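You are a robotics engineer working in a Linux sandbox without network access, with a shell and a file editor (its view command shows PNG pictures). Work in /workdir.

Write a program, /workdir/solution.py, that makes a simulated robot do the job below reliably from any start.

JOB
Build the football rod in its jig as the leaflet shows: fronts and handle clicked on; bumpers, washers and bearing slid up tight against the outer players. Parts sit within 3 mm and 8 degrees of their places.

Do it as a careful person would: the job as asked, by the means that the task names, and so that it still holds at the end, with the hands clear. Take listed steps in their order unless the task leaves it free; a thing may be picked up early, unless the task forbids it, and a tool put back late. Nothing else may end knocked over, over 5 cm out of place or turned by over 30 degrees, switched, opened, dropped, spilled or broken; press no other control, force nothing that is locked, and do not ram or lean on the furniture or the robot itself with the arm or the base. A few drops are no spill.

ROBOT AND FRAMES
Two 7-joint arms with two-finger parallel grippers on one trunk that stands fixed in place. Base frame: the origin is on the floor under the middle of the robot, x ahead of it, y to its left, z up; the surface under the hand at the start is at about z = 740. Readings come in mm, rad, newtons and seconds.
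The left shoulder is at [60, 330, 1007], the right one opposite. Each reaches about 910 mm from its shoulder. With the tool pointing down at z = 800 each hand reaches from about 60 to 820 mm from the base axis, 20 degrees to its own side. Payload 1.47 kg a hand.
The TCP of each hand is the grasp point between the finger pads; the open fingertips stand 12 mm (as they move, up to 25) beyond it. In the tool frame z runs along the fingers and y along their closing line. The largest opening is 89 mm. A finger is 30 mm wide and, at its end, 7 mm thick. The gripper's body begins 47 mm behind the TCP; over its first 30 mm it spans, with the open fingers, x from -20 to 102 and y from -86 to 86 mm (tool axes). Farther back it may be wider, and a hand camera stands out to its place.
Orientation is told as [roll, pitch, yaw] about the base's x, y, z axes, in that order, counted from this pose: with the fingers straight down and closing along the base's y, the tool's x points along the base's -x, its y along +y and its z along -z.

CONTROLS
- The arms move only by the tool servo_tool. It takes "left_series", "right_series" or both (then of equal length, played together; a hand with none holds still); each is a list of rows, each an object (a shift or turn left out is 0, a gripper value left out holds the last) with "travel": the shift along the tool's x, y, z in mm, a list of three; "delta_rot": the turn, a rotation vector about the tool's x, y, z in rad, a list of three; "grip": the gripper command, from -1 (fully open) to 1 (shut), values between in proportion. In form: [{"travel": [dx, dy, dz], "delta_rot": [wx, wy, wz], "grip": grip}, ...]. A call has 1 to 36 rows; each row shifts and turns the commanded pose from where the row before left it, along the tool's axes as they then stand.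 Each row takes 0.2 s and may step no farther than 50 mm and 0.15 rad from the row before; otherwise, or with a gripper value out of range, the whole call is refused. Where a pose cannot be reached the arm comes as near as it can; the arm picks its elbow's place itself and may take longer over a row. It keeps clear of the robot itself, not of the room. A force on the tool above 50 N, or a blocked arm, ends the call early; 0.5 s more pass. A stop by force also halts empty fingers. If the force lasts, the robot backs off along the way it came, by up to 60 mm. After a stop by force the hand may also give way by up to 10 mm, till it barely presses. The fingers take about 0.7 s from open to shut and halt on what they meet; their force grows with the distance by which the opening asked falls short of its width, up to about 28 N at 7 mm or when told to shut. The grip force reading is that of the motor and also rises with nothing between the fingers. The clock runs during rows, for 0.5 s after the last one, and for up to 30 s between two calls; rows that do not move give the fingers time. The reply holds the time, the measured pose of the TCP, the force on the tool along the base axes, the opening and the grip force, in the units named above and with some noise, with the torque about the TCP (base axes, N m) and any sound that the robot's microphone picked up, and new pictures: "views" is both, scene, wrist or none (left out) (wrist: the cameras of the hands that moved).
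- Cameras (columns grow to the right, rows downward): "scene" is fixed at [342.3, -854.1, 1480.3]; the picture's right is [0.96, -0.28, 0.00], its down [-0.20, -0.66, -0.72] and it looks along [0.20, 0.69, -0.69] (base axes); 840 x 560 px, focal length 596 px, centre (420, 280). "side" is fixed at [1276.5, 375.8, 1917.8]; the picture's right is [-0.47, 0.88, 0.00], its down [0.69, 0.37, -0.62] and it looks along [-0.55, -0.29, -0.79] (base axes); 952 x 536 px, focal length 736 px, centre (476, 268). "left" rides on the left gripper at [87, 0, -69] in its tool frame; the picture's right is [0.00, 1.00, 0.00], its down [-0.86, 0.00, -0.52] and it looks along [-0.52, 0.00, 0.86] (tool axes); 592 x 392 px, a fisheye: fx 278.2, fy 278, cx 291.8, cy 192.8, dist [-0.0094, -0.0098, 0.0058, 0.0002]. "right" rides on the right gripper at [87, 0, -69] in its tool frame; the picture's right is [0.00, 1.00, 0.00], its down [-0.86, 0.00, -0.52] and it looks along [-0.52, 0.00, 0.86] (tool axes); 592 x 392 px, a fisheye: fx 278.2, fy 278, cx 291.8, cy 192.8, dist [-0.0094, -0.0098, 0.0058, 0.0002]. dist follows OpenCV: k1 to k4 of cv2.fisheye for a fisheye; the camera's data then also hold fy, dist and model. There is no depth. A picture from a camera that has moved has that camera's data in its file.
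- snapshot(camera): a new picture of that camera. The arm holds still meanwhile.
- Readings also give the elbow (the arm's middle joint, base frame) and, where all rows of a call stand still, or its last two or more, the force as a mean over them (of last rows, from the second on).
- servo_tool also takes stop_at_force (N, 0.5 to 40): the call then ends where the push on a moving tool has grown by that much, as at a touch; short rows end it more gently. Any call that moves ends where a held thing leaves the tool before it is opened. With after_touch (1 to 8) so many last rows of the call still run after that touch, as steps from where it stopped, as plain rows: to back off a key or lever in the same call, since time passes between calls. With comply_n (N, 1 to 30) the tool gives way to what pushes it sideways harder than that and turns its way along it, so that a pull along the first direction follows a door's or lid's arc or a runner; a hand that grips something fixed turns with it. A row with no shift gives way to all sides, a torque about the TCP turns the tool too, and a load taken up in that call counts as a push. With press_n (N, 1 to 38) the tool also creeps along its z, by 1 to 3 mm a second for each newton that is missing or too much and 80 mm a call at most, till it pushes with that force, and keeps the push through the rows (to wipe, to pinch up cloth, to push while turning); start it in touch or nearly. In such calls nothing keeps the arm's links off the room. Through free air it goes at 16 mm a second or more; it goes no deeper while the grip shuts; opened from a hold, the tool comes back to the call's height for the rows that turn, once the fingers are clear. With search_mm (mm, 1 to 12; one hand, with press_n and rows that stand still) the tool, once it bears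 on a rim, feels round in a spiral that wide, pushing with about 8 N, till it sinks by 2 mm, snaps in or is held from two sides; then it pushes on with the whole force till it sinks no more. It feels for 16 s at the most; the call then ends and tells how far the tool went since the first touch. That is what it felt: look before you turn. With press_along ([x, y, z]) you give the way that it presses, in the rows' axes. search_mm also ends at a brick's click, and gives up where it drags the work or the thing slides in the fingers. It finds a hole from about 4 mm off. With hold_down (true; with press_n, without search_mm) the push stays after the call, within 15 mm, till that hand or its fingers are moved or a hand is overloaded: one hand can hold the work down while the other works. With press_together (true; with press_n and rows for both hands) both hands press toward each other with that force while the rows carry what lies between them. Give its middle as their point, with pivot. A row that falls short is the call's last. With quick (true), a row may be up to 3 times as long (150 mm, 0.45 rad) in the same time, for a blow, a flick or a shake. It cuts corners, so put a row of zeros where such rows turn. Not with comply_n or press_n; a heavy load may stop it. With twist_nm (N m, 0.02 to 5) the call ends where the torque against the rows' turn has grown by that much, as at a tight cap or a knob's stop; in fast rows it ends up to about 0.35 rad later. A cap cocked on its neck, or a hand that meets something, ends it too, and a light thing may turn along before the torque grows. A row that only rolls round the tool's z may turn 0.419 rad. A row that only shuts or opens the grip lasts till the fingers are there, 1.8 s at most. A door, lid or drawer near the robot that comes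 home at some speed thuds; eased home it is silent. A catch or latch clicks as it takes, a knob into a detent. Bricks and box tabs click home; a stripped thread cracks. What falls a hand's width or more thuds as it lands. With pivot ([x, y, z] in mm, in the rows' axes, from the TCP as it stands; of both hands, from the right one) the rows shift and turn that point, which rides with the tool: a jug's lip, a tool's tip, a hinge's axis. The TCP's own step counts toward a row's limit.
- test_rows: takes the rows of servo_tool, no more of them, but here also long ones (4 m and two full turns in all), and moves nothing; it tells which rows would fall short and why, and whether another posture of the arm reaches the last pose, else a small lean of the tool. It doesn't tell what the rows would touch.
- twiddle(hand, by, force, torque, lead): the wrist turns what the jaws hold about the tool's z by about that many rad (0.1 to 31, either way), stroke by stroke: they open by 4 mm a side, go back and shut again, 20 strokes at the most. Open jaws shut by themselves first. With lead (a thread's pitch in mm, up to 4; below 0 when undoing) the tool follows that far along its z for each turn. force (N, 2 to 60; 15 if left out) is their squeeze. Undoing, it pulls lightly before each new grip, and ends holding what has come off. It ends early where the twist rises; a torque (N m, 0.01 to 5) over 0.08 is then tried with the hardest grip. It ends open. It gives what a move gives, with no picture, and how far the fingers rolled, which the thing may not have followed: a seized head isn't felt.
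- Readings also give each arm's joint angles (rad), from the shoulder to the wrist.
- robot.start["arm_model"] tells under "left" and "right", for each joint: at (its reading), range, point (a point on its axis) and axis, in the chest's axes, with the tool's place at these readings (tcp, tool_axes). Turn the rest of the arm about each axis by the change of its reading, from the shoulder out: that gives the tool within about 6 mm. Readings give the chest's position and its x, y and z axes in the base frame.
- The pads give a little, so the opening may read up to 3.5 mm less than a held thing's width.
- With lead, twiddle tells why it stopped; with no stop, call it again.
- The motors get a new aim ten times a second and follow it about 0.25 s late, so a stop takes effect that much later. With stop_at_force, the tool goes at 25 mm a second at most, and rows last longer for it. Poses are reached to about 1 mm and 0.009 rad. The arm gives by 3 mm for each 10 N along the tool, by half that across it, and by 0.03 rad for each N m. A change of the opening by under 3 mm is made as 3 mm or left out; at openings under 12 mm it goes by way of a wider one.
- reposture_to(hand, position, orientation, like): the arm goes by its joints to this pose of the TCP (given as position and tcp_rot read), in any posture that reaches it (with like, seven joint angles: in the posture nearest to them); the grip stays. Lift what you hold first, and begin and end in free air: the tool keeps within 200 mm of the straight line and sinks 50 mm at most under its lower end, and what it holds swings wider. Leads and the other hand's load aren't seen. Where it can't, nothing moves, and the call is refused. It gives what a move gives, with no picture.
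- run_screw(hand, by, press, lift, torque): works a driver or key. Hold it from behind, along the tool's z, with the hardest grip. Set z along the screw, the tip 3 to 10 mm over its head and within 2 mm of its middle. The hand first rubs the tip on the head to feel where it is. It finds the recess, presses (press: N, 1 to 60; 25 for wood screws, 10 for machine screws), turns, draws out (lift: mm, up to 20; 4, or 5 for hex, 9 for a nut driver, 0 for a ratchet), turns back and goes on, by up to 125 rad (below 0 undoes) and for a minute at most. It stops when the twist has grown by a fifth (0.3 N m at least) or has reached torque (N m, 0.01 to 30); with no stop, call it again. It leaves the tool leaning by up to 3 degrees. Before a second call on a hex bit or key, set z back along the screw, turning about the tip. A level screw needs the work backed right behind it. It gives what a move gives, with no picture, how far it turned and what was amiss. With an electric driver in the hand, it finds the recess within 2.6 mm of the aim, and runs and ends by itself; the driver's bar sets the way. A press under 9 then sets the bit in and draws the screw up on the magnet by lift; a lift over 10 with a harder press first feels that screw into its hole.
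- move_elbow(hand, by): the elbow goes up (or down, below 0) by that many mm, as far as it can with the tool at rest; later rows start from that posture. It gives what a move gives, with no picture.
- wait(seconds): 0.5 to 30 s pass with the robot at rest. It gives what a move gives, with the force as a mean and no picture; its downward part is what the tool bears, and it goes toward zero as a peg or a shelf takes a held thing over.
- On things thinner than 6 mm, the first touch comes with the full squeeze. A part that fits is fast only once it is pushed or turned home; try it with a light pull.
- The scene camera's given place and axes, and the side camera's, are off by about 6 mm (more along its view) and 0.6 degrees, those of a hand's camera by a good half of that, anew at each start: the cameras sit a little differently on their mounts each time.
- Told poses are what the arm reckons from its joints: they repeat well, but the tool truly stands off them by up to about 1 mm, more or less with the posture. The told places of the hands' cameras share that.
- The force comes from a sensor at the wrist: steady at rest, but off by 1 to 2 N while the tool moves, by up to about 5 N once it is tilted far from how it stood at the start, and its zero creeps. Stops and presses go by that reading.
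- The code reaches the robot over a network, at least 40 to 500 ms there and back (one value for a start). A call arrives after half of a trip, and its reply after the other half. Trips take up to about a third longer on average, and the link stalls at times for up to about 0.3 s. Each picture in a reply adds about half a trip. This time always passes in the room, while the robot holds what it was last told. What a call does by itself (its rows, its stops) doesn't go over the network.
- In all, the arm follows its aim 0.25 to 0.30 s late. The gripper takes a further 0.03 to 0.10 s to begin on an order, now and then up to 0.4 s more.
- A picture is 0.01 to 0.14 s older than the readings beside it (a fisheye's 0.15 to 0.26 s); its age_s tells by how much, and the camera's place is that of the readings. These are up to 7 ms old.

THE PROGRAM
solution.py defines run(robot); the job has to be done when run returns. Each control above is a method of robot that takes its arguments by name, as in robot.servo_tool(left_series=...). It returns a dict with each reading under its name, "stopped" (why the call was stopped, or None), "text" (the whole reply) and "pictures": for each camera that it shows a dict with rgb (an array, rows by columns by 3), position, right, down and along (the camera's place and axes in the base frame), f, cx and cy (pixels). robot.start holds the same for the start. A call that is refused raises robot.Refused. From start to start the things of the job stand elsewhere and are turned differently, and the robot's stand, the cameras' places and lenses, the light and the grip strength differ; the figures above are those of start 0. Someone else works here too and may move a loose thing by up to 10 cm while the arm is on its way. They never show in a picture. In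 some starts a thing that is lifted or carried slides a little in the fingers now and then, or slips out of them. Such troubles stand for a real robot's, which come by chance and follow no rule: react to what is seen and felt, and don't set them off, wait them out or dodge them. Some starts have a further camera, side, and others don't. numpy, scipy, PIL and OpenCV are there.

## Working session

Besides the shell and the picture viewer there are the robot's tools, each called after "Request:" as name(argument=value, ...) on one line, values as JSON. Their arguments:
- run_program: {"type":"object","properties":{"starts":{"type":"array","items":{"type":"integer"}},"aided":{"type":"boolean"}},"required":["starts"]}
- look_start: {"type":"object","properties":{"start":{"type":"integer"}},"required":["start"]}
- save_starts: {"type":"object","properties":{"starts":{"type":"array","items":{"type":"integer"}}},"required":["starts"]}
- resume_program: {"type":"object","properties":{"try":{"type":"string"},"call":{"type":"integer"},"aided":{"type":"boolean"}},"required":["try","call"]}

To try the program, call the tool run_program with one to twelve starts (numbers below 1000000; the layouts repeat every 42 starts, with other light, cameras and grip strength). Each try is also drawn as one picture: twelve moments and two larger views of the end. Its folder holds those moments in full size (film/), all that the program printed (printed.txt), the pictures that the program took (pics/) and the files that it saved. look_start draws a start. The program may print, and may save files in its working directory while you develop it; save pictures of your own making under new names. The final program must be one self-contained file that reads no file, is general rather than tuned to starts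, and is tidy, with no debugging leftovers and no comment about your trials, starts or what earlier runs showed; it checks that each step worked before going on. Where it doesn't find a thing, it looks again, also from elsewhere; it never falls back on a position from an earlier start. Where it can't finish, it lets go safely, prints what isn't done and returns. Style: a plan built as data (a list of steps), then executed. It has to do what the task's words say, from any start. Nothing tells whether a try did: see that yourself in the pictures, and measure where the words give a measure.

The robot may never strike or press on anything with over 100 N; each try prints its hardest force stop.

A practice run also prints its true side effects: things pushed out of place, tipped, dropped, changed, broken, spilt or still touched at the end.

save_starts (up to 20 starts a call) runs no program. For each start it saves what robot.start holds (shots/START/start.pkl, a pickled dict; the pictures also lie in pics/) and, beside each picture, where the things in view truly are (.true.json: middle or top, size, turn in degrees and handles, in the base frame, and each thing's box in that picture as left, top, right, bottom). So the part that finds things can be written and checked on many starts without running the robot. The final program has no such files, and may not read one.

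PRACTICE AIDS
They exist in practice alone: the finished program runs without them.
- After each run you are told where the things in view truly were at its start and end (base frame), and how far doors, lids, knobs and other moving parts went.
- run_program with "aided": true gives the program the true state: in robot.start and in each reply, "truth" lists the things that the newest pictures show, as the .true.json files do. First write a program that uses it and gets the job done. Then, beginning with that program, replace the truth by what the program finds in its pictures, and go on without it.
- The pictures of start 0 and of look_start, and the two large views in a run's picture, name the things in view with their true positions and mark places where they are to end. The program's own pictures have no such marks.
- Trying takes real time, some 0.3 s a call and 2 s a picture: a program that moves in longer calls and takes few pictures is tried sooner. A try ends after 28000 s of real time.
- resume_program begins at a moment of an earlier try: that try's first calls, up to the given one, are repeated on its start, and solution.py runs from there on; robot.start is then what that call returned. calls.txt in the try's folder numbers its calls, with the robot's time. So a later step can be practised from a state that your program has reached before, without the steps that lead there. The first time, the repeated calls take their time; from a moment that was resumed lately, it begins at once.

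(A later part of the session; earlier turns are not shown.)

Request:
run_program(starts=[3,4,5,6,7,9], aided=true)

```text
start 3: the program ran to its end; ended at 677 s after 307 calls; force stops 0; side effects: none; picture: runs/024_start3/film.png
truly, at the start (base frame, mm): player back middle [431.0, -164.0, 747.0], turned 20.0 degrees; player back middle [695.0, -304.0, 747.0], turned -70.0 degrees; player back middle [326.0, -215.0, 747.0], turned -15.0 degrees; football rod middle [732.0, 43.0, 772.0], turned 179.0 degrees; rod washer middle [638.0, 186.0, 764.0], turned -175.0 degrees; rod bumper middle [642.0, 136.0, 763.0], turned -175.0 degrees; rod bumper middle [648.0, 71.0, 763.0], turned -175.0 degrees; rod washer middle [653.0, 22.0, 764.0], turned -175.0 degrees; rod bearing middle [658.0, -33.0, 767.0], turned -175.0 degrees; player front middle [368.0, 282.0, 747.0], turned -31.0 degrees; player front middle [628.0, 572.0, 747.0], turned -129.0 degrees; player front middle [623.0, 410.0, 747.0], turned 22.0 degrees; rod handle middle [667.0, -148.0, 764.0], turned -175.0 degrees; fittings rack middle [654.0, -3.0, 749.0], turned -85.0 degrees; rod rest middle [732.0, 43.0, 756.0], turned -91.0 degrees
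truly, at the end (base frame, mm): player back middle [532.0, 86.0, 789.0], turned -90.0 degrees; player back middle [532.0, -100.0, 789.0], turned -90.0 degrees; player back middle [532.0, 270.0, 789.0], turned -90.0 degrees; football rod middle [656.0, 14.0, 790.0], turned -72.0 degrees; rod washer middle [638.0, 186.0, 764.0], turned -175.0 degrees; rod bumper middle [642.0, 136.0, 763.0], turned -177.0 degrees; rod bumper middle [647.0, 71.0, 763.0], turned 5.0 degrees; rod washer middle [652.0, 22.0, 764.0], turned -175.0 degrees; rod bearing middle [657.0, -33.0, 767.0], turned -174.0 degrees; player front middle [368.0, 282.0, 747.0], turned -31.0 degrees; player front middle [628.0, 572.0, 747.0], turned -129.0 degrees; player front middle [623.0, 410.0, 747.0], turned 22.0 degrees; rod handle middle [667.0, -148.0, 764.0], turned -175.0 degrees
#110 FAULT rod ['left'] at [654.  14. 826.]
#110 the rod is not in both hands
#142 the rod's black end is not to be seen
#160 the rod's black end is not to be seen
#175 the rod is not to be seen
#191 the rod's black end is not to be seen
#215 the rod's black end is not to be seen
#239 the rod's black end is not to be seen
#263 the rod's black end is not to be seen
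#280 the rod's black end is not to be seen
#304 the rod's black end is not to be seen
#307 lay the rod over the pins; click the right front on; click the middle

start 4: the program ran to its end; ended at 243 s after 133 calls; force stops 0; side effects: none; picture: runs/024_start4/film.png
truly, at the start (base frame, mm): player back middle [380.0, -258.0, 747.0], turned -99.0 degrees; player back middle [367.0, -478.0, 747.0], turned 101.0 degrees; player back middle [576.0, -336.0, 747.0], turned 75.0 degrees; football rod middle [788.0, -100.0, 772.0], turned 178.0 degrees; rod washer middle [693.0, 73.0, 764.0], turned -175.0 degrees; rod bumper middle [697.0, 23.0, 763.0], turned -175.0 degrees; rod bumper middle [703.0, -41.0, 763.0], turned -175.0 degrees; rod washer middle [707.0, -91.0, 764.0], turned -175.0 degrees; rod bearing middle [712.0, -146.0, 767.0], turned -175.0 degrees; player front middle [509.0, 195.0, 747.0], turned -64.0 degrees; player front middle [697.0, 215.0, 747.0], turned 152.0 degrees; player front middle [633.0, 340.0, 747.0], turned -108.0 degrees; rod handle middle [721.0, -261.0, 764.0], turned -175.0 degrees; fittings rack middle [708.0, -116.0, 749.0], turned -85.0 degrees
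truly, at the end (base frame, mm): player back middle [582.0, -65.0, 789.0], turned -90.0 degrees; player back middle [582.0, 120.0, 789.0], turned -90.0 degrees; player back middle [582.0, -250.0, 789.0], turned -90.0 degrees; football rod middle [596.0, -175.0, 796.0], turned 0.0 degrees; rod washer middle [693.0, 73.0, 764.0], turned -175.0 degrees; rod bumper middle [697.0, 23.0, 763.0], turned -175.0 degrees; rod bumper middle [703.0, -41.0, 763.0], turned -175.0 degrees; rod washer middle [707.0, -91.0, 764.0], turned -175.0 degrees; rod bearing middle [712.0, -146.0, 767.0], turned -175.0 degrees; player front middle [509.0, 195.0, 747.0], turned -64.0 degrees; player front middle [697.0, 215.0, 747.0], turned 152.0 degrees; player front middle [633.0, 340.0, 747.0], turned -108.0 degrees; rod handle middle [721.0, -261.0, 764.0], turned -175.0 degrees
#105 FAULT rod ['left'] at [ 596. -175.  826.]
#105 the rod is not in both hands
#133 click the right front on; click the middle front on; click the left fr

start 5: the program ran to its end; ended at 747 s after 305 calls; force stops 1, the hardest at 72 N; side effects: none; picture: runs/024_start5/film.png
truly, at the start (base frame, mm): player back middle [356.0, -245.0, 747.0], turned -96.0 degrees; player back middle [553.0, -354.0, 747.0], turned -64.0 degrees; player back middle [695.0, -392.0, 747.0], turned 1.0 degrees; football rod middle [747.0, -59.0, 772.0], turned 180.0 degrees; rod washer middle [685.0, 166.0, 764.0], turned 175.0 degrees; rod bumper middle [681.0, 116.0, 763.0], turned 175.0 degrees; rod bumper middle [676.0, 51.0, 763.0], turned 175.0 degrees; rod washer middle [672.0, 1.0, 764.0], turned 175.0 degrees; rod bearing middle [667.0, -54.0, 767.0], turned 175.0 degrees; player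 front middle [607.0, 457.0, 747.0], turned -66.0 degrees; player front middle [639.0, 290.0, 747.0], turned 116.0 degrees; player front middle [457.0, 415.0, 747.0], turned -12.0 degrees; rod handle middle [657.0, -168.0, 764.0], turned 175.0 degrees; fittings rack middle [668.0, -24.0, 749.0], turned -95.0 degrees
truly, at the end (base frame, mm): player back middle [532.0, -200.0, 789.0], turned -90.0 degrees; player back middle [532.0, 170.0, 789.0], turned -90.0 degrees; player back middle [532.0, -14.0, 789.0], turned -90.0 degrees; football rod middle [726.0, -78.0, 748.0], turned 178.0 degrees; rod washer middle [681.0, 166.0, 764.0], turned 175.0 degrees; rod bumper middle [678.0, 116.0, 763.0], turned 175.0 degrees; rod bumper middle [673.0, 51.0, 763.0], turned 175.0 degrees; rod washer middle [669.0, 1.0, 764.0], turned 175.0 degrees; rod bearing middle [664.0, -53.0, 767.0], turned 174.0 degrees; player front middle [607.0, 457.0, 747.0], turned -66.0 degrees; player front middle [639.0, 290.0, 747.0], turned 116.0 degrees; player front middle [457.0, 415.0, 747.0], turned -12.0 degrees; rod handle middle [655.0, -168.0, 764.0], turned 175.0 degrees
#58 the back slipped out of the fingers
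#137 FAULT rod ['left', 'right'] at [681. -81. 826.]
#137 the rod is not in both hands
#158 the rod's black end is not to be seen
#176 the hands cannot take hold of the rod
#194 the hands cannot take hold of the rod
#212 the hands cannot take hold of the rod
#230 the hands cannot take hold of the rod
#248 the hands cannot take hold of the rod
#266 the hands cannot take hold of the rod
#284 the hands cannot take hold of the rod
#302 the hands cannot take hold of the rod
#305 lay the rod over the pins; click the right front on; click the middle

start 6: the program ran to its end; ended at 774 s after 351 calls; force stops 0; side effects: none; picture: runs/024_start6/film.png
truly, at the start (base frame, mm): player back middle [557.0, -214.0, 747.0], turned -78.0 degrees; player back middle [467.0, -299.0, 747.0], turned -99.0 degrees; player back middle [541.0, -422.0, 747.0], turned 98.0 degrees; football rod middle [788.0, 36.0, 772.0], turned 179.0 degrees; rod washer middle [681.0, 156.0, 764.0], turned -180.0 degrees; rod bumper middle [682.0, 106.0, 763.0], turned -179.0 degrees; rod bumper middle [682.0, 41.0, 763.0], turned -180.0 degrees; rod washer middle [683.0, -9.0, 764.0], turned -179.0 degrees; rod bearing middle [683.0, -64.0, 767.0], turned -179.0 degrees; player front middle [705.0, 262.0, 747.0], turned -12.0 degrees; player front middle [491.0, 411.0, 747.0], turned 105.0 degrees; player front middle [712.0, 438.0, 747.0], turned 14.0 degrees; rod handle middle [684.0, -179.0, 764.0], turned -179.0 degrees; fittings rack middle [682.0, -34.0, 749.0], turned -89.0 degrees
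truly, at the end (base frame, mm): player back middle [582.0, -149.0, 789.0], turned -90.0 degrees; player back middle [582.0, 220.0, 789.0], turned -90.0 degrees; player back middle [582.0, 35.0, 789.0], turned -90.0 degrees; football rod middle [760.0, -17.0, 748.0], turned 0.0 degrees; rod washer middle [679.0, 156.0, 764.0], turned 0.0 degrees; rod bumper middle [679.0, 106.0, 763.0], turned 0.0 degrees; rod bumper middle [681.0, 41.0, 763.0], turned 180.0 degrees; rod washer middle [680.0, -9.0, 764.0], turned 180.0 degrees; rod bearing middle [680.0, -62.0, 766.0], turned 180.0 degrees; player front middle [703.0, 262.0, 747.0], turned -10.0 degrees; player front middle [491.0, 411.0, 747.0], turned 105.0 degrees; player front middle [712.0, 438.0, 747.0], turned 14.0 degrees; rod handle middle [680.0, -180.0, 764.0], turned -180.0 degrees
#106 FAULT rod ['left', 'right'] at [697. -16. 826.]
#106 the rod is not in both hands
#147 the hands cannot take hold of the rod
#172 the hands cannot take hold of the rod
#197 the hands cannot take hold of the rod
#216 the hands cannot take hold of the rod
#241 the rod's black end is not to be seen
#260 the hands cannot take hold of the rod
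#310 the hands cannot take hold of the rod
#329 the rod's black end is not to be seen
#348 the hands cannot take hold of the rod
#351 lay the rod over the pins; click the right front on; click the middle

start 7: the program ran to its end; ended at 749 s after 332 calls; force stops 0; side effects: none; picture: runs/024_start7/film.png
truly, at the start (base frame, mm): player back middle [508.0, -319.0, 747.0], turned -84.0 degrees; player back middle [429.0, -205.0, 747.0], turned -164.0 degrees; player back middle [676.0, -397.0, 747.0], turned 3.0 degrees; football rod middle [792.0, -42.0, 772.0], turned 179.0 degrees; rod washer middle [686.0, 130.0, 764.0], turned -174.0 degrees; rod bumper middle [691.0, 80.0, 763.0], turned -174.0 degrees; rod bumper middle [699.0, 16.0, 763.0], turned -174.0 degrees; rod washer middle [704.0, -34.0, 764.0], turned -174.0 degrees; rod bearing middle [710.0, -88.0, 767.0], turned -174.0 degrees; player front middle [707.0, 311.0, 747.0], turned 159.0 degrees; player front middle [523.0, 327.0, 747.0], turned 108.0 degrees; player front middle [734.0, 455.0, 747.0], turned -141.0 degrees; rod handle middle [723.0, -203.0, 764.0], turned -174.0 degrees; fittings rack middle [706.0, -59.0, 749.0], turned -84.0 degrees
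truly, at the end (base frame, mm): player back middle [582.0, -200.0, 789.0], turned -90.0 degrees; player back middle [582.0, 170.0, 789.0], turned -90.0 degrees; player back middle [582.0, -14.0, 789.0], turned -90.0 degrees; football rod middle [689.0, -83.0, 748.0], turned -180.0 degrees; rod washer middle [729.0, 135.0, 764.0], turned 1.0 degrees; rod bumper middle [730.0, 85.0, 763.0], turned 2.0 degrees; rod bumper middle [733.0, 20.0, 763.0], turned -179.0 degrees; rod washer middle [732.0, -31.0, 764.0], turned 1.0 degrees; rod bearing middle [735.0, -85.0, 766.0], turned 1.0 degrees; player front middle [724.0, 320.0, 747.0], turned 177.0 degrees; player front middle [523.0, 327.0, 747.0], turned 108.0 degrees; player front middle [734.0, 455.0, 747.0], turned -141.0 degrees; rod handle middle [737.0, -201.0, 764.0], turned 1.0 degrees
#54 the back slipped out of the fingers
#67 the back slipped out of the fingers
#79 the back slipped out of the fingers
#111 the back slipped out of the fingers
#155 FAULT rod ['left', 'right'] at [688. -87. 826.]
#155 the rod is not in both hands
#177 the rod's black end is not to be seen
#196 the rod's black end is not to be seen
#215 the hands cannot take hold of the rod
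#234 the rod's black end is not to be seen
#253 the hands cannot take hold of the rod
#272 the rod's black end is not to be seen
#291 the hands cannot take hold of the rod
#310 the hands cannot take hold of the rod
#329 the hands cannot take hold of the rod
#332 lay the rod over the pins; click the right front on; click the middle

start 9: the program ran to its end; ended at 300 s after 161 calls; force stops 0; side effects: none; picture: runs/024_start9/film.png
truly, at the start (base frame, mm): player back middle [602.0, -199.0, 747.0], turned -93.0 degrees; player back middle [681.0, -311.0, 747.0], turned -119.0 degrees; player back middle [469.0, -325.0, 747.0], turned 71.0 degrees; football rod middle [793.0, 14.0, 772.0], turned -180.0 degrees; rod washer middle [710.0, 217.0, 764.0], turned -177.0 degrees; rod bumper middle [713.0, 168.0, 763.0], turned -177.0 degrees; rod bumper middle [716.0, 103.0, 763.0], turned -177.0 degrees; rod washer middle [719.0, 53.0, 764.0], turned -177.0 degrees; rod bearing middle [723.0, -2.0, 767.0], turned -177.0 degrees; player front middle [442.0, 377.0, 747.0], turned 144.0 degrees; player front middle [688.0, 366.0, 747.0], turned -179.0 degrees; player front middle [427.0, 515.0, 747.0], turned 79.0 degrees; rod handle middle [729.0, -117.0, 764.0], turned -177.0 degrees; fittings rack middle [720.0, 28.0, 749.0], turned -87.0 degrees
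truly, at the end (base frame, mm): player back middle [582.0, 270.0, 789.0], turned -90.0 degrees; player back middle [582.0, -100.0, 789.0], turned -90.0 degrees; player back middle [582.0, 85.0, 789.0], turned -90.0 degrees; football rod middle [597.0, -25.0, 796.0], turned -180.0 degrees; rod washer middle [710.0, 217.0, 764.0], turned -177.0 degrees; rod bumper middle [713.0, 168.0, 763.0], turned -177.0 degrees; rod bumper middle [716.0, 103.0, 763.0], turned -177.0 degrees; rod washer middle [719.0, 53.0, 764.0], turned -177.0 degrees; rod bearing middle [723.0, -2.0, 767.0], turned -177.0 degrees; player front middle [442.0, 377.0, 747.0], turned 144.0 degrees; player front middle [688.0, 366.0, 747.0], turned -179.0 degrees; player front middle [427.0, 515.0, 747.0], turned 79.0 degrees; rod handle middle [729.0, -117.0, 764.0], turned -177.0 degrees
#56 the back slipped out of the fingers
#123 FAULT rod ['left'] at [626. -20. 826.]
#123 the rod is not in both hands
#161 click the right front on; click the middle front on; click the left fr
```

```bash
cd /workdir && ls && wc -l src/*.py && cat mkdev.py && cat lg.sh
```

```text
ba.py
devlog.py
dv.py
dv2.py
e1.py
e2.py
e3.py
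ed.py
fake.py
kin.py
lg.sh
lib0.py
m1.py
m10.py
m11.py
m12.py
m13.py
m14.py
m15.py
m16.py
m17.py
m18.py
m19.py
m2.py
m20.py
m21.py
m22.py
m23.py
m24.py
m25.py
m26.py
m27.py
m28.py
m29.py
m3.py
m30.py
m31.py
m32.py
m33.py
m34.py
m35.py
m36.py
m37.py
m38.py
m39.py
m4.py
m40.py
m41.py
m42.py
m43.py
m44.py
m5.py
m6.py
m7.py
m8.py
m9.py
mk.sh
mkdev.py
mont.py
pics
runs
rv.py
sb.py
shots
solution.py
src
st.py
start0
t1.py
t2.py
t3.py
t4.py
t5.py
t6.py
t7.py
tc.py
tmp
x_drop.py
x_fault.py
x_rod.py
  171 src/10_geometry.py
  117 src/15_things.py
  292 src/20_vision.py
  225 src/30_hands.py
  404 src/40_bench.py
  317 src/50_grasps.py
  415 src/60_steps.py
   71 src/70_plan.py
 2012 total
"""mkdev.py [stop=N] [resume=run:step] [extra=file]: builds a logging solution.py"""
import sys,glob,pickle
s=''.join(open(f).read() for f in sorted(glob.glob('/workdir/src/[0-9]*.py')))+open('/workdir/devlog.py').read()
for a in sys.argv[1:]:
    k,v=a.split('=')
    if k=='stop': s+=f'_STOP={v}\n'
    if k=='extra': s+=open(v).read()
    if k=='resume':
        r,i=v.split(':');d=glob.glob('/workdir/runs/'+r.replace('.','_start') if '.' in r else f'/workdir/runs/{r}_*')[0];st=pickle.load(open(glob.glob(d+'/**/dev.pkl',recursive=True)[0],'rb'))['states'][int(i)]
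        s+=f'_RESUME=({i},{st!r})\n';print('resume',d,'call',st[0])
open('/workdir/solution.py','w').write(s);compile(s,'s','exec')
#!/bin/bash
# lg.sh run[.start] fromRegex toRegex [q|j]: part of the log; q leaves the moves out, j shows joints
case $1 in *.*) d=/workdir/runs/${1/./_start};; *) d=$(ls -d /workdir/runs/${1}* | head -1);; esac
f=$(find $d -name dev.log)
if [ "$4" = q ]; then sed -n "/$2/,/$3/p" $f | grep -v -e "^    #[^'\"]*$" -e "^  look #" -e "in drift" -e "FORCE'\]$" | sed -e 's/ j=\[[^]]*\]//' | cut -c1-${W:-200}
elif [ "$4" = j ]; then sed -n "/$2/,/$3/p" $f | grep -e "^    #" -e "^[^ ]" | sed -e 's/lean=\[ *-\?0\.0\?1\? *-\?0\.0\?1\? *\] //' -e 's/ w=.* j=/ j=/' | cut -c1-${W:-200}
else sed -n "/$2/,/$3/p" $f | sed -e 's/lean=\[ *-\?0\.0\?1\? *-\?0\.0\?1\? *\] //' -e 's/ j=\[[^]]*\]//' | cut -c1-${W:-200}; fi
```

```bash
cd /workdir && cat src/10_geometry.py src/15_things.py
```

```text
"""Builds the three-man football rod in its jig."""
import time
from collections import namedtuple
from contextlib import suppress
from functools import lru_cache
from itertools import product

import cv2
import numpy as np
from scipy.sparse import csr_matrix
from scipy.sparse.csgraph import dijkstra
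from scipy.spatial import ConvexHull
from scipy.spatial.transform import Rotation

# ---------------------------------------------------------------- poses

X, Y, Z = np.eye(3)
TOOL_DOWN = np.diag([-1.0, 1.0, -1.0, 1.0])


def unit(v):
    return v / np.maximum(np.linalg.norm(v, axis=-1, keepdims=True), 1e-9)


def wrap(angle):
    return (angle + np.pi) % (2 * np.pi) - np.pi


def pose(shift=(0, 0, 0), turn=(0, 0, 0)):
    """A 4 x 4 pose from a shift and a rotation vector."""
    T = np.eye(4)
    T[:3, :3] = cv2.Rodrigues(np.array(turn, float))[0]
    T[:3, 3] = shift
    return T


def flat_pose(x, y, z, yaw):
    return pose((x, y, z), (0, 0, yaw))


def inverse(T):
    U = np.eye(4)
    U[:3, :3] = T[:3, :3].T
    U[:3, 3] = -T[:3, :3].T @ T[:3, 3]
    return U


def apply(T, points):
    return np.asarray(points, float) @ T[:3, :3].T + T[:3, 3]


def shifted(T, by):
    """The pose moved by a vector of the base frame."""
    return pose(by) @ T


def turn_of(T):
    return Rotation.from_matrix(T[:3, :3]).as_rotvec()


def yaw_of(T):
    return np.arctan2(T[1, 0], T[0, 0])


def distance(A, B):
    return np.linalg.norm(A[:3, 3] - B[:3, 3])


def angle_between(A, B):
    return np.linalg.norm(turn_of(inverse(A) @ B))


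def backed(T, by):
    """The tool pose drawn back along its fingers."""
    return T @ pose((0, 0, -by))


def heading(angle):
    return np.array([np.cos(angle), np.sin(angle), 0.0])


# ---------------------------------------------------------------- shapes

class Solid:
    """A convex piece of a thing. One without a colour only hides others."""

    def __init__(self, points, colour=None):
        hull = ConvexHull(points)
        self.colour = colour
        self.points = hull.points[hull.vertices]
        self.planes = np.unique(hull.equations.round(6), axis=0)
        ends, normals = [], []
        for face, others in enumerate(hull.neighbors):
            for corner, other in enumerate(others):
                pair = hull.equations[[face, other], :3]
                if other > face and pair[0] @ pair[1] < 0.99999:
                    ends.append(hull.points[np.delete(hull.simplices[face], corner)])
                    normals.append(pair)
        self.ends, self.normals = np.array(ends), np.array(normals)

    def outline(self, eye, spacing):
        """Points on the outline as seen from eye, with tangents and outward normals."""
        facing = np.einsum("eki,ei->ek", self.normals, eye - self.ends[:, 0]) > 0
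        rim = facing[:, 0] != facing[:, 1]
        a, b = self.ends[rim, 0], self.ends[rim, 1]
        sight = unit((a + b) / 2 - eye)
        length = np.linalg.norm(np.cross(b - a, sight), axis=1)
        total = np.cumsum(length)
        at = np.arange(spacing / 2, length.sum(), spacing)
        edge = np.searchsorted(total, at)
        points = b[edge] + (a - b)[edge] * ((total[edge] - at) / length[edge])[:, None]
        tangents = unit(b - a)[edge]
        normals = unit(np.cross(tangents, points - eye))
        normals *= np.sign(np.sum(normals * self.normals[rim].sum(1)[edge], 1))[:, None]
        return points, tangents, normals

    def entry(self, eye, points):
        """Where the rays from eye through the points enter (1 is at the point; inf is a miss)."""
        rate = (points - eye) @ self.planes[:, :3].T
        rate[np.abs(rate) < 1e-9] = 1e-9
        t = -(self.planes[:, :3] @ eye + self.planes[:, 3]) / rate
        enter = np.where(rate < 0, t, 0).max(1)
        leave = np.where(rate > 0, t, np.inf).min(1)
        return np.where(enter < leave, enter, np.inf)


def corners(xs, ys, zs):
    return np.array([(x, y, z) for x in xs for y in ys for z in zs], float)


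def block(xs, ys, zs, colour=None):
    return Solid(corners(xs, ys, zs), colour)


def pillow(xs, half_width, zs, radius, colour):
    """A block with rounded edges and corners."""
    angles = np.linspace(0, np.pi / 2, 4)
    cuts = [radius * (1 - np.array([np.cos(a) * np.cos(b), np.sin(a) * np.cos(b), np.sin(b)])) for a in angles for b in angles]
    return Solid(np.vstack([corners((xs[0] + x, xs[1] - x), (y - half_width, half_width - y), (zs[0] + z, zs[1] - z))
                            for x, y, z in cuts]), colour)


def lathe(profile, colour=None, sides=32):
    """A round piece about the y axis; the profile is (y, radius)."""
    a = np.arange(sides) * 2 * np.pi / sides
    return Solid(np.vstack([np.c_[r * np.cos(a), np.full(sides, y), r * np.sin(a)] for y, r in profile]), colour)


def box(xs, ys, zs):
    """A box as a matrix of half edges and middle, so that a pose can be multiplied onto it."""
    spans = np.array([xs, ys, zs], float)
    B = np.diag([*np.abs(np.diff(spans)[:, 0]) / 2, 1.0])
    B[:3, 3] = spans.mean(1)
    return B


def box_corners(boxes):
    return np.vstack([apply(B, corners((-1, 1), (-1, 1), (-1, 1))) for B in boxes])


def clearance(boxes, others, far=40.0):
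    """The smallest gap between two sets of boxes (below 0 where they overlap), up to far."""
    apart = boxes[:, None, :3, 3] - others[None, :, :3, 3]
    spans = np.abs(boxes[:, None, :3, :3]).sum(-1) + np.abs(others[None, :, :3, :3]).sum(-1)
    i, j = np.nonzero(np.all(np.abs(apart) < spans + far, axis=-1))
    if not len(i):
        return far
    a, b = boxes[i, :3, :3].swapaxes(1, 2), others[j, :3, :3].swapaxes(1, 2)
    axes = unit(np.concatenate([a, b, np.cross(a[:, :, None], b[:, None]).reshape(-1, 9, 3)], axis=1))
    gaps = np.abs(axes @ apart[i, j, :, None])[..., 0] - np.abs(axes @ np.concatenate([a, b], 1).swapaxes(1, 2)).sum(-1)
    return min(far, np.where(np.abs(axes).sum(-1) > 0.5, gaps, -np.inf).max(1).min())


# ---------------------------------------------------------------- the things of the job (mm)
# The jig's frame lies on the table under the middle nest: x toward the heads, y to the rod's short end.
# A player's frame lies under its middle, x toward the head. Round things have their axis along y.

TABLE = 740.0
TABLE_EDGE = 195.0
PLATE = 12.0
BED = 42.0
RIM = 50.7
NESTS = (185.0, 0.0, -185.0)
HALF = 14.0
TORSO = 17.0
GROOVE = 13.6
ROD_RADIUS = 8.0
ROD_END = 370.0
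ROD_SHIFT = -110.5
ROD_ON_REST = 32.0
SLEEVE = 60.0
RACK_FLOOR = 8.0


class Kind:
    """What a thing looks like (solids) and what room it takes (boxes)."""

    def __init__(self, name, solids, boxes, radius=None, half_length=None):
        self.name, self.solids, self.boxes = name, solids, np.array(boxes)
        self.radius, self.half_length = radius, half_length


def jig_kind():
    solids = [block((-78, 78), (-224, 224), (0, PLATE))]
    boxes = [box((-78, 78), (-224, 224), (0, PLATE))]
    for y in NESTS:
        for end, start in ((1, 38.3), (-1, 42.3)):
            walls = [((end * start, end * 68.7), (y + side * 11.8, y + side * 19.8), (BED, RIM)) for side in (-1, 1)]
            walls.append(((end * 60.6, end * 68.7), (y - 13, y + 13), (BED, RIM)))
            post = ((end * start, end * 68.7), (y - 19.8, y + 19.8), (0, BED))
            solids += [block(*wall, "blue") for wall in walls] + [block(*post)]
            boxes += [box(*piece) for piece in walls + [post]]
        solids.append(block((-43, 39), (y - 14, y + 14), (0, BED)))
        boxes.append(box((-43, 39), (y - 14, y + 14), (0, BED)))
    return Kind("jig", solids, boxes)


def player_kind(name):
    """A back lies with its parting face up, a front with it down."""
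    def height(h):
        return h if name == "front" else HALF - h

    pieces = [((-60, -45.9), 11.0, HALF, 2.5, "black"), ((-47.5, -26), 9.1, 8.6, 2.2, "orange"),
              ((-29.5, -8), 13.0, 13.0, 3.1, "white"), ((-9.6, 32.9), TORSO, HALF, 3.5, "orange")]
    solids = [pillow(xs, half, sorted((height(0), height(h))), r, colour) for xs, half, h, r, colour in pieces]
    boxes = [box(xs, (-half, half), (height(0), height(h))) for xs, half, h, _, _ in pieces]
    solids.append(Solid(np.array([(47.9 + 12 * np.cos(a) * np.cos(b), 11.8 * np.sin(a) * np.cos(b), height(1.2 + 12.8 * np.sin(b)))
                                  for a in np.arange(32) * np.pi / 16 for b in np.linspace(0, np.pi / 2, 7)]), "tan"))
    solids.append(block((32.8, 39), (-5.9, 5.9), (height(0), height(3)), None if name == "front" else "tan"))
    solids.append(block((GROOVE - 8, GROOVE + 8), (-17.6, 17.6), (height(-0.2), height(6))))
    boxes.append(box((33, 60), (-11.8, 11.8), (0, HALF)))
    if name == "front":
        solids += [block((-5.2, 29.2), (side * 4.95, side * 9.05), (HALF - 1, HALF + 0.1), "white") for side in (-1, 1)]
    return Kind(name, solids, boxes)


def round_kind(name, profiles, colour, bore, bore_colour, open_ends=(-1, 1)):
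    half = max(y for profile in profiles for y, _ in profile)
    radius = round(max(r for profile in profiles for _, r in profile))
    solids = [lathe(profile, colour) for profile in profiles]
    solids += [lathe([(end * half, bore), (end * (half + 0.1), bore)], bore_colour) for end in open_ends]
    return Kind(name, solids, round_boxes(radius, -half, half), radius, half)


def round_boxes(radius, start, end):
    wide, narrow = (-radius, radius), (-0.42 * radius, 0.42 * radius)
    return [pose(turn=(0, angle, 0)) @ box(wide, (start, end), narrow) for angle in np.arange(4) * np.pi / 4]


def spool(half, flange, radius, waist, chamfer):
    return [[(end * (half - flange), radius), (end * (half - chamfer), radius), (end * half, radius - chamfer)]
            for end in (-1, 1)] + [[(1 - half, waist), (half - 1, waist)]]


JIG = jig_kind()
BACK, FRONT = player_kind("back"), player_kind("front")
BUMPER = round_kind("bumper", spool(12.5, 8, 14.9, 13.7, 1.4), "rubber", 8.7, None)
WASHER = round_kind("washer", [[(-2, 15.75), (2, 15.75)]], "pale", 9.1, "hole")
BEARING = round_kind("bearing", spool(16.5, 4.6, 18.7, 17.1, 0.5), "pale", 8.1, "hole")
HANDLE = round_kind("handle", [[(55, 14), (53, 16), (50, 16.2), (43, 15.3)],
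                               [(46, 14.4), (20, 15.9), (-10, 15.9), (-38, 15.7), (-46, 15.1), (-52, 12.3), (-55, 4)]],
                    "brown", 7.9, "black", (1,))
ROD = Kind("rod", [lathe([(SLEEVE - ROD_END, 7.8), (ROD_END - 2.5, 7.8), (ROD_END, 6.2)], "metal"),
                   lathe([(2.5 - ROD_END, 8), (SLEEVE - ROD_END, 8)], "black"),
                   lathe([(-ROD_END, 6.2), (2.5 - ROD_END, 7.8)], "metal")],
           round_boxes(ROD_RADIUS, -ROD_END, ROD_END), ROD_RADIUS, ROD_END)
REST = Kind("rest", [block((-20, 20), (-250, 250), (0, 8), "wood")],
            [box((-20, 20), (-250, 250), (0, 8)), *(box((-20, 20), (y - 12, y + 12), (0, 33)) for y in (-230, 230))])
RACK = Kind("rack", [block((-20, 20), (-210, 210), (0, RACK_FLOOR), "wood")],
            [box((-20, 20), (-210, 210), (0, RACK_FLOOR)), *(box((-18, 18), (y - 7.5, y + 7.5), (0, 18)) for y in (190, 25)),
             *(box((-17, 17), (y - half, y + half), (0, 13.5)) for y, half in ((140, 12), (75, 12), (-30, 16), (-145, 52)))])
LEAFLET = Kind("leaflet", [], [pose((36, 0, 0), (0, 0.66, 0)) @ box((0, 40), (-240, 240), (z, z + 34)) for z in range(0, 340, 34)])
TABLE_BOX = box((0, 1200), (-900, 900), (TABLE - 100, TABLE))
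RACK_SEATS = [(kind, pose((0, y, RACK_FLOOR + kind.radius)))
              for kind, y in ((WASHER, 190), (BUMPER, 140), (BUMPER, 75), (WASHER, 25), (BEARING, -30), (HANDLE, -145))]
ROD_IN_JIG = pose((GROOVE, ROD_SHIFT, BED + HALF))
HOLES = [y - ROD_SHIFT for y in NESTS]


def composite(parts):
    """The solids of several (kind, pose) as those of one thing."""
    return [Solid(apply(T, solid.points), solid.colour) for kind, T in parts for solid in kind.solids]


FULL_RACK = composite([(RACK, np.eye(4)), *RACK_SEATS])
ROD_WITH_REST = composite([(REST, pose((0, 0, -ROD_ON_REST))), (ROD, np.eye(4))])
SLEEVE_END = [lathe([(2.5 - SLEEVE / 2, 8), (SLEEVE / 2, 8)], "black"), lathe([(SLEEVE / 2, 7.8), (SLEEVE, 7.8)], "metal"),
              lathe([(SLEEVE, 7.8), (ROD_END, 7.8)])]
```

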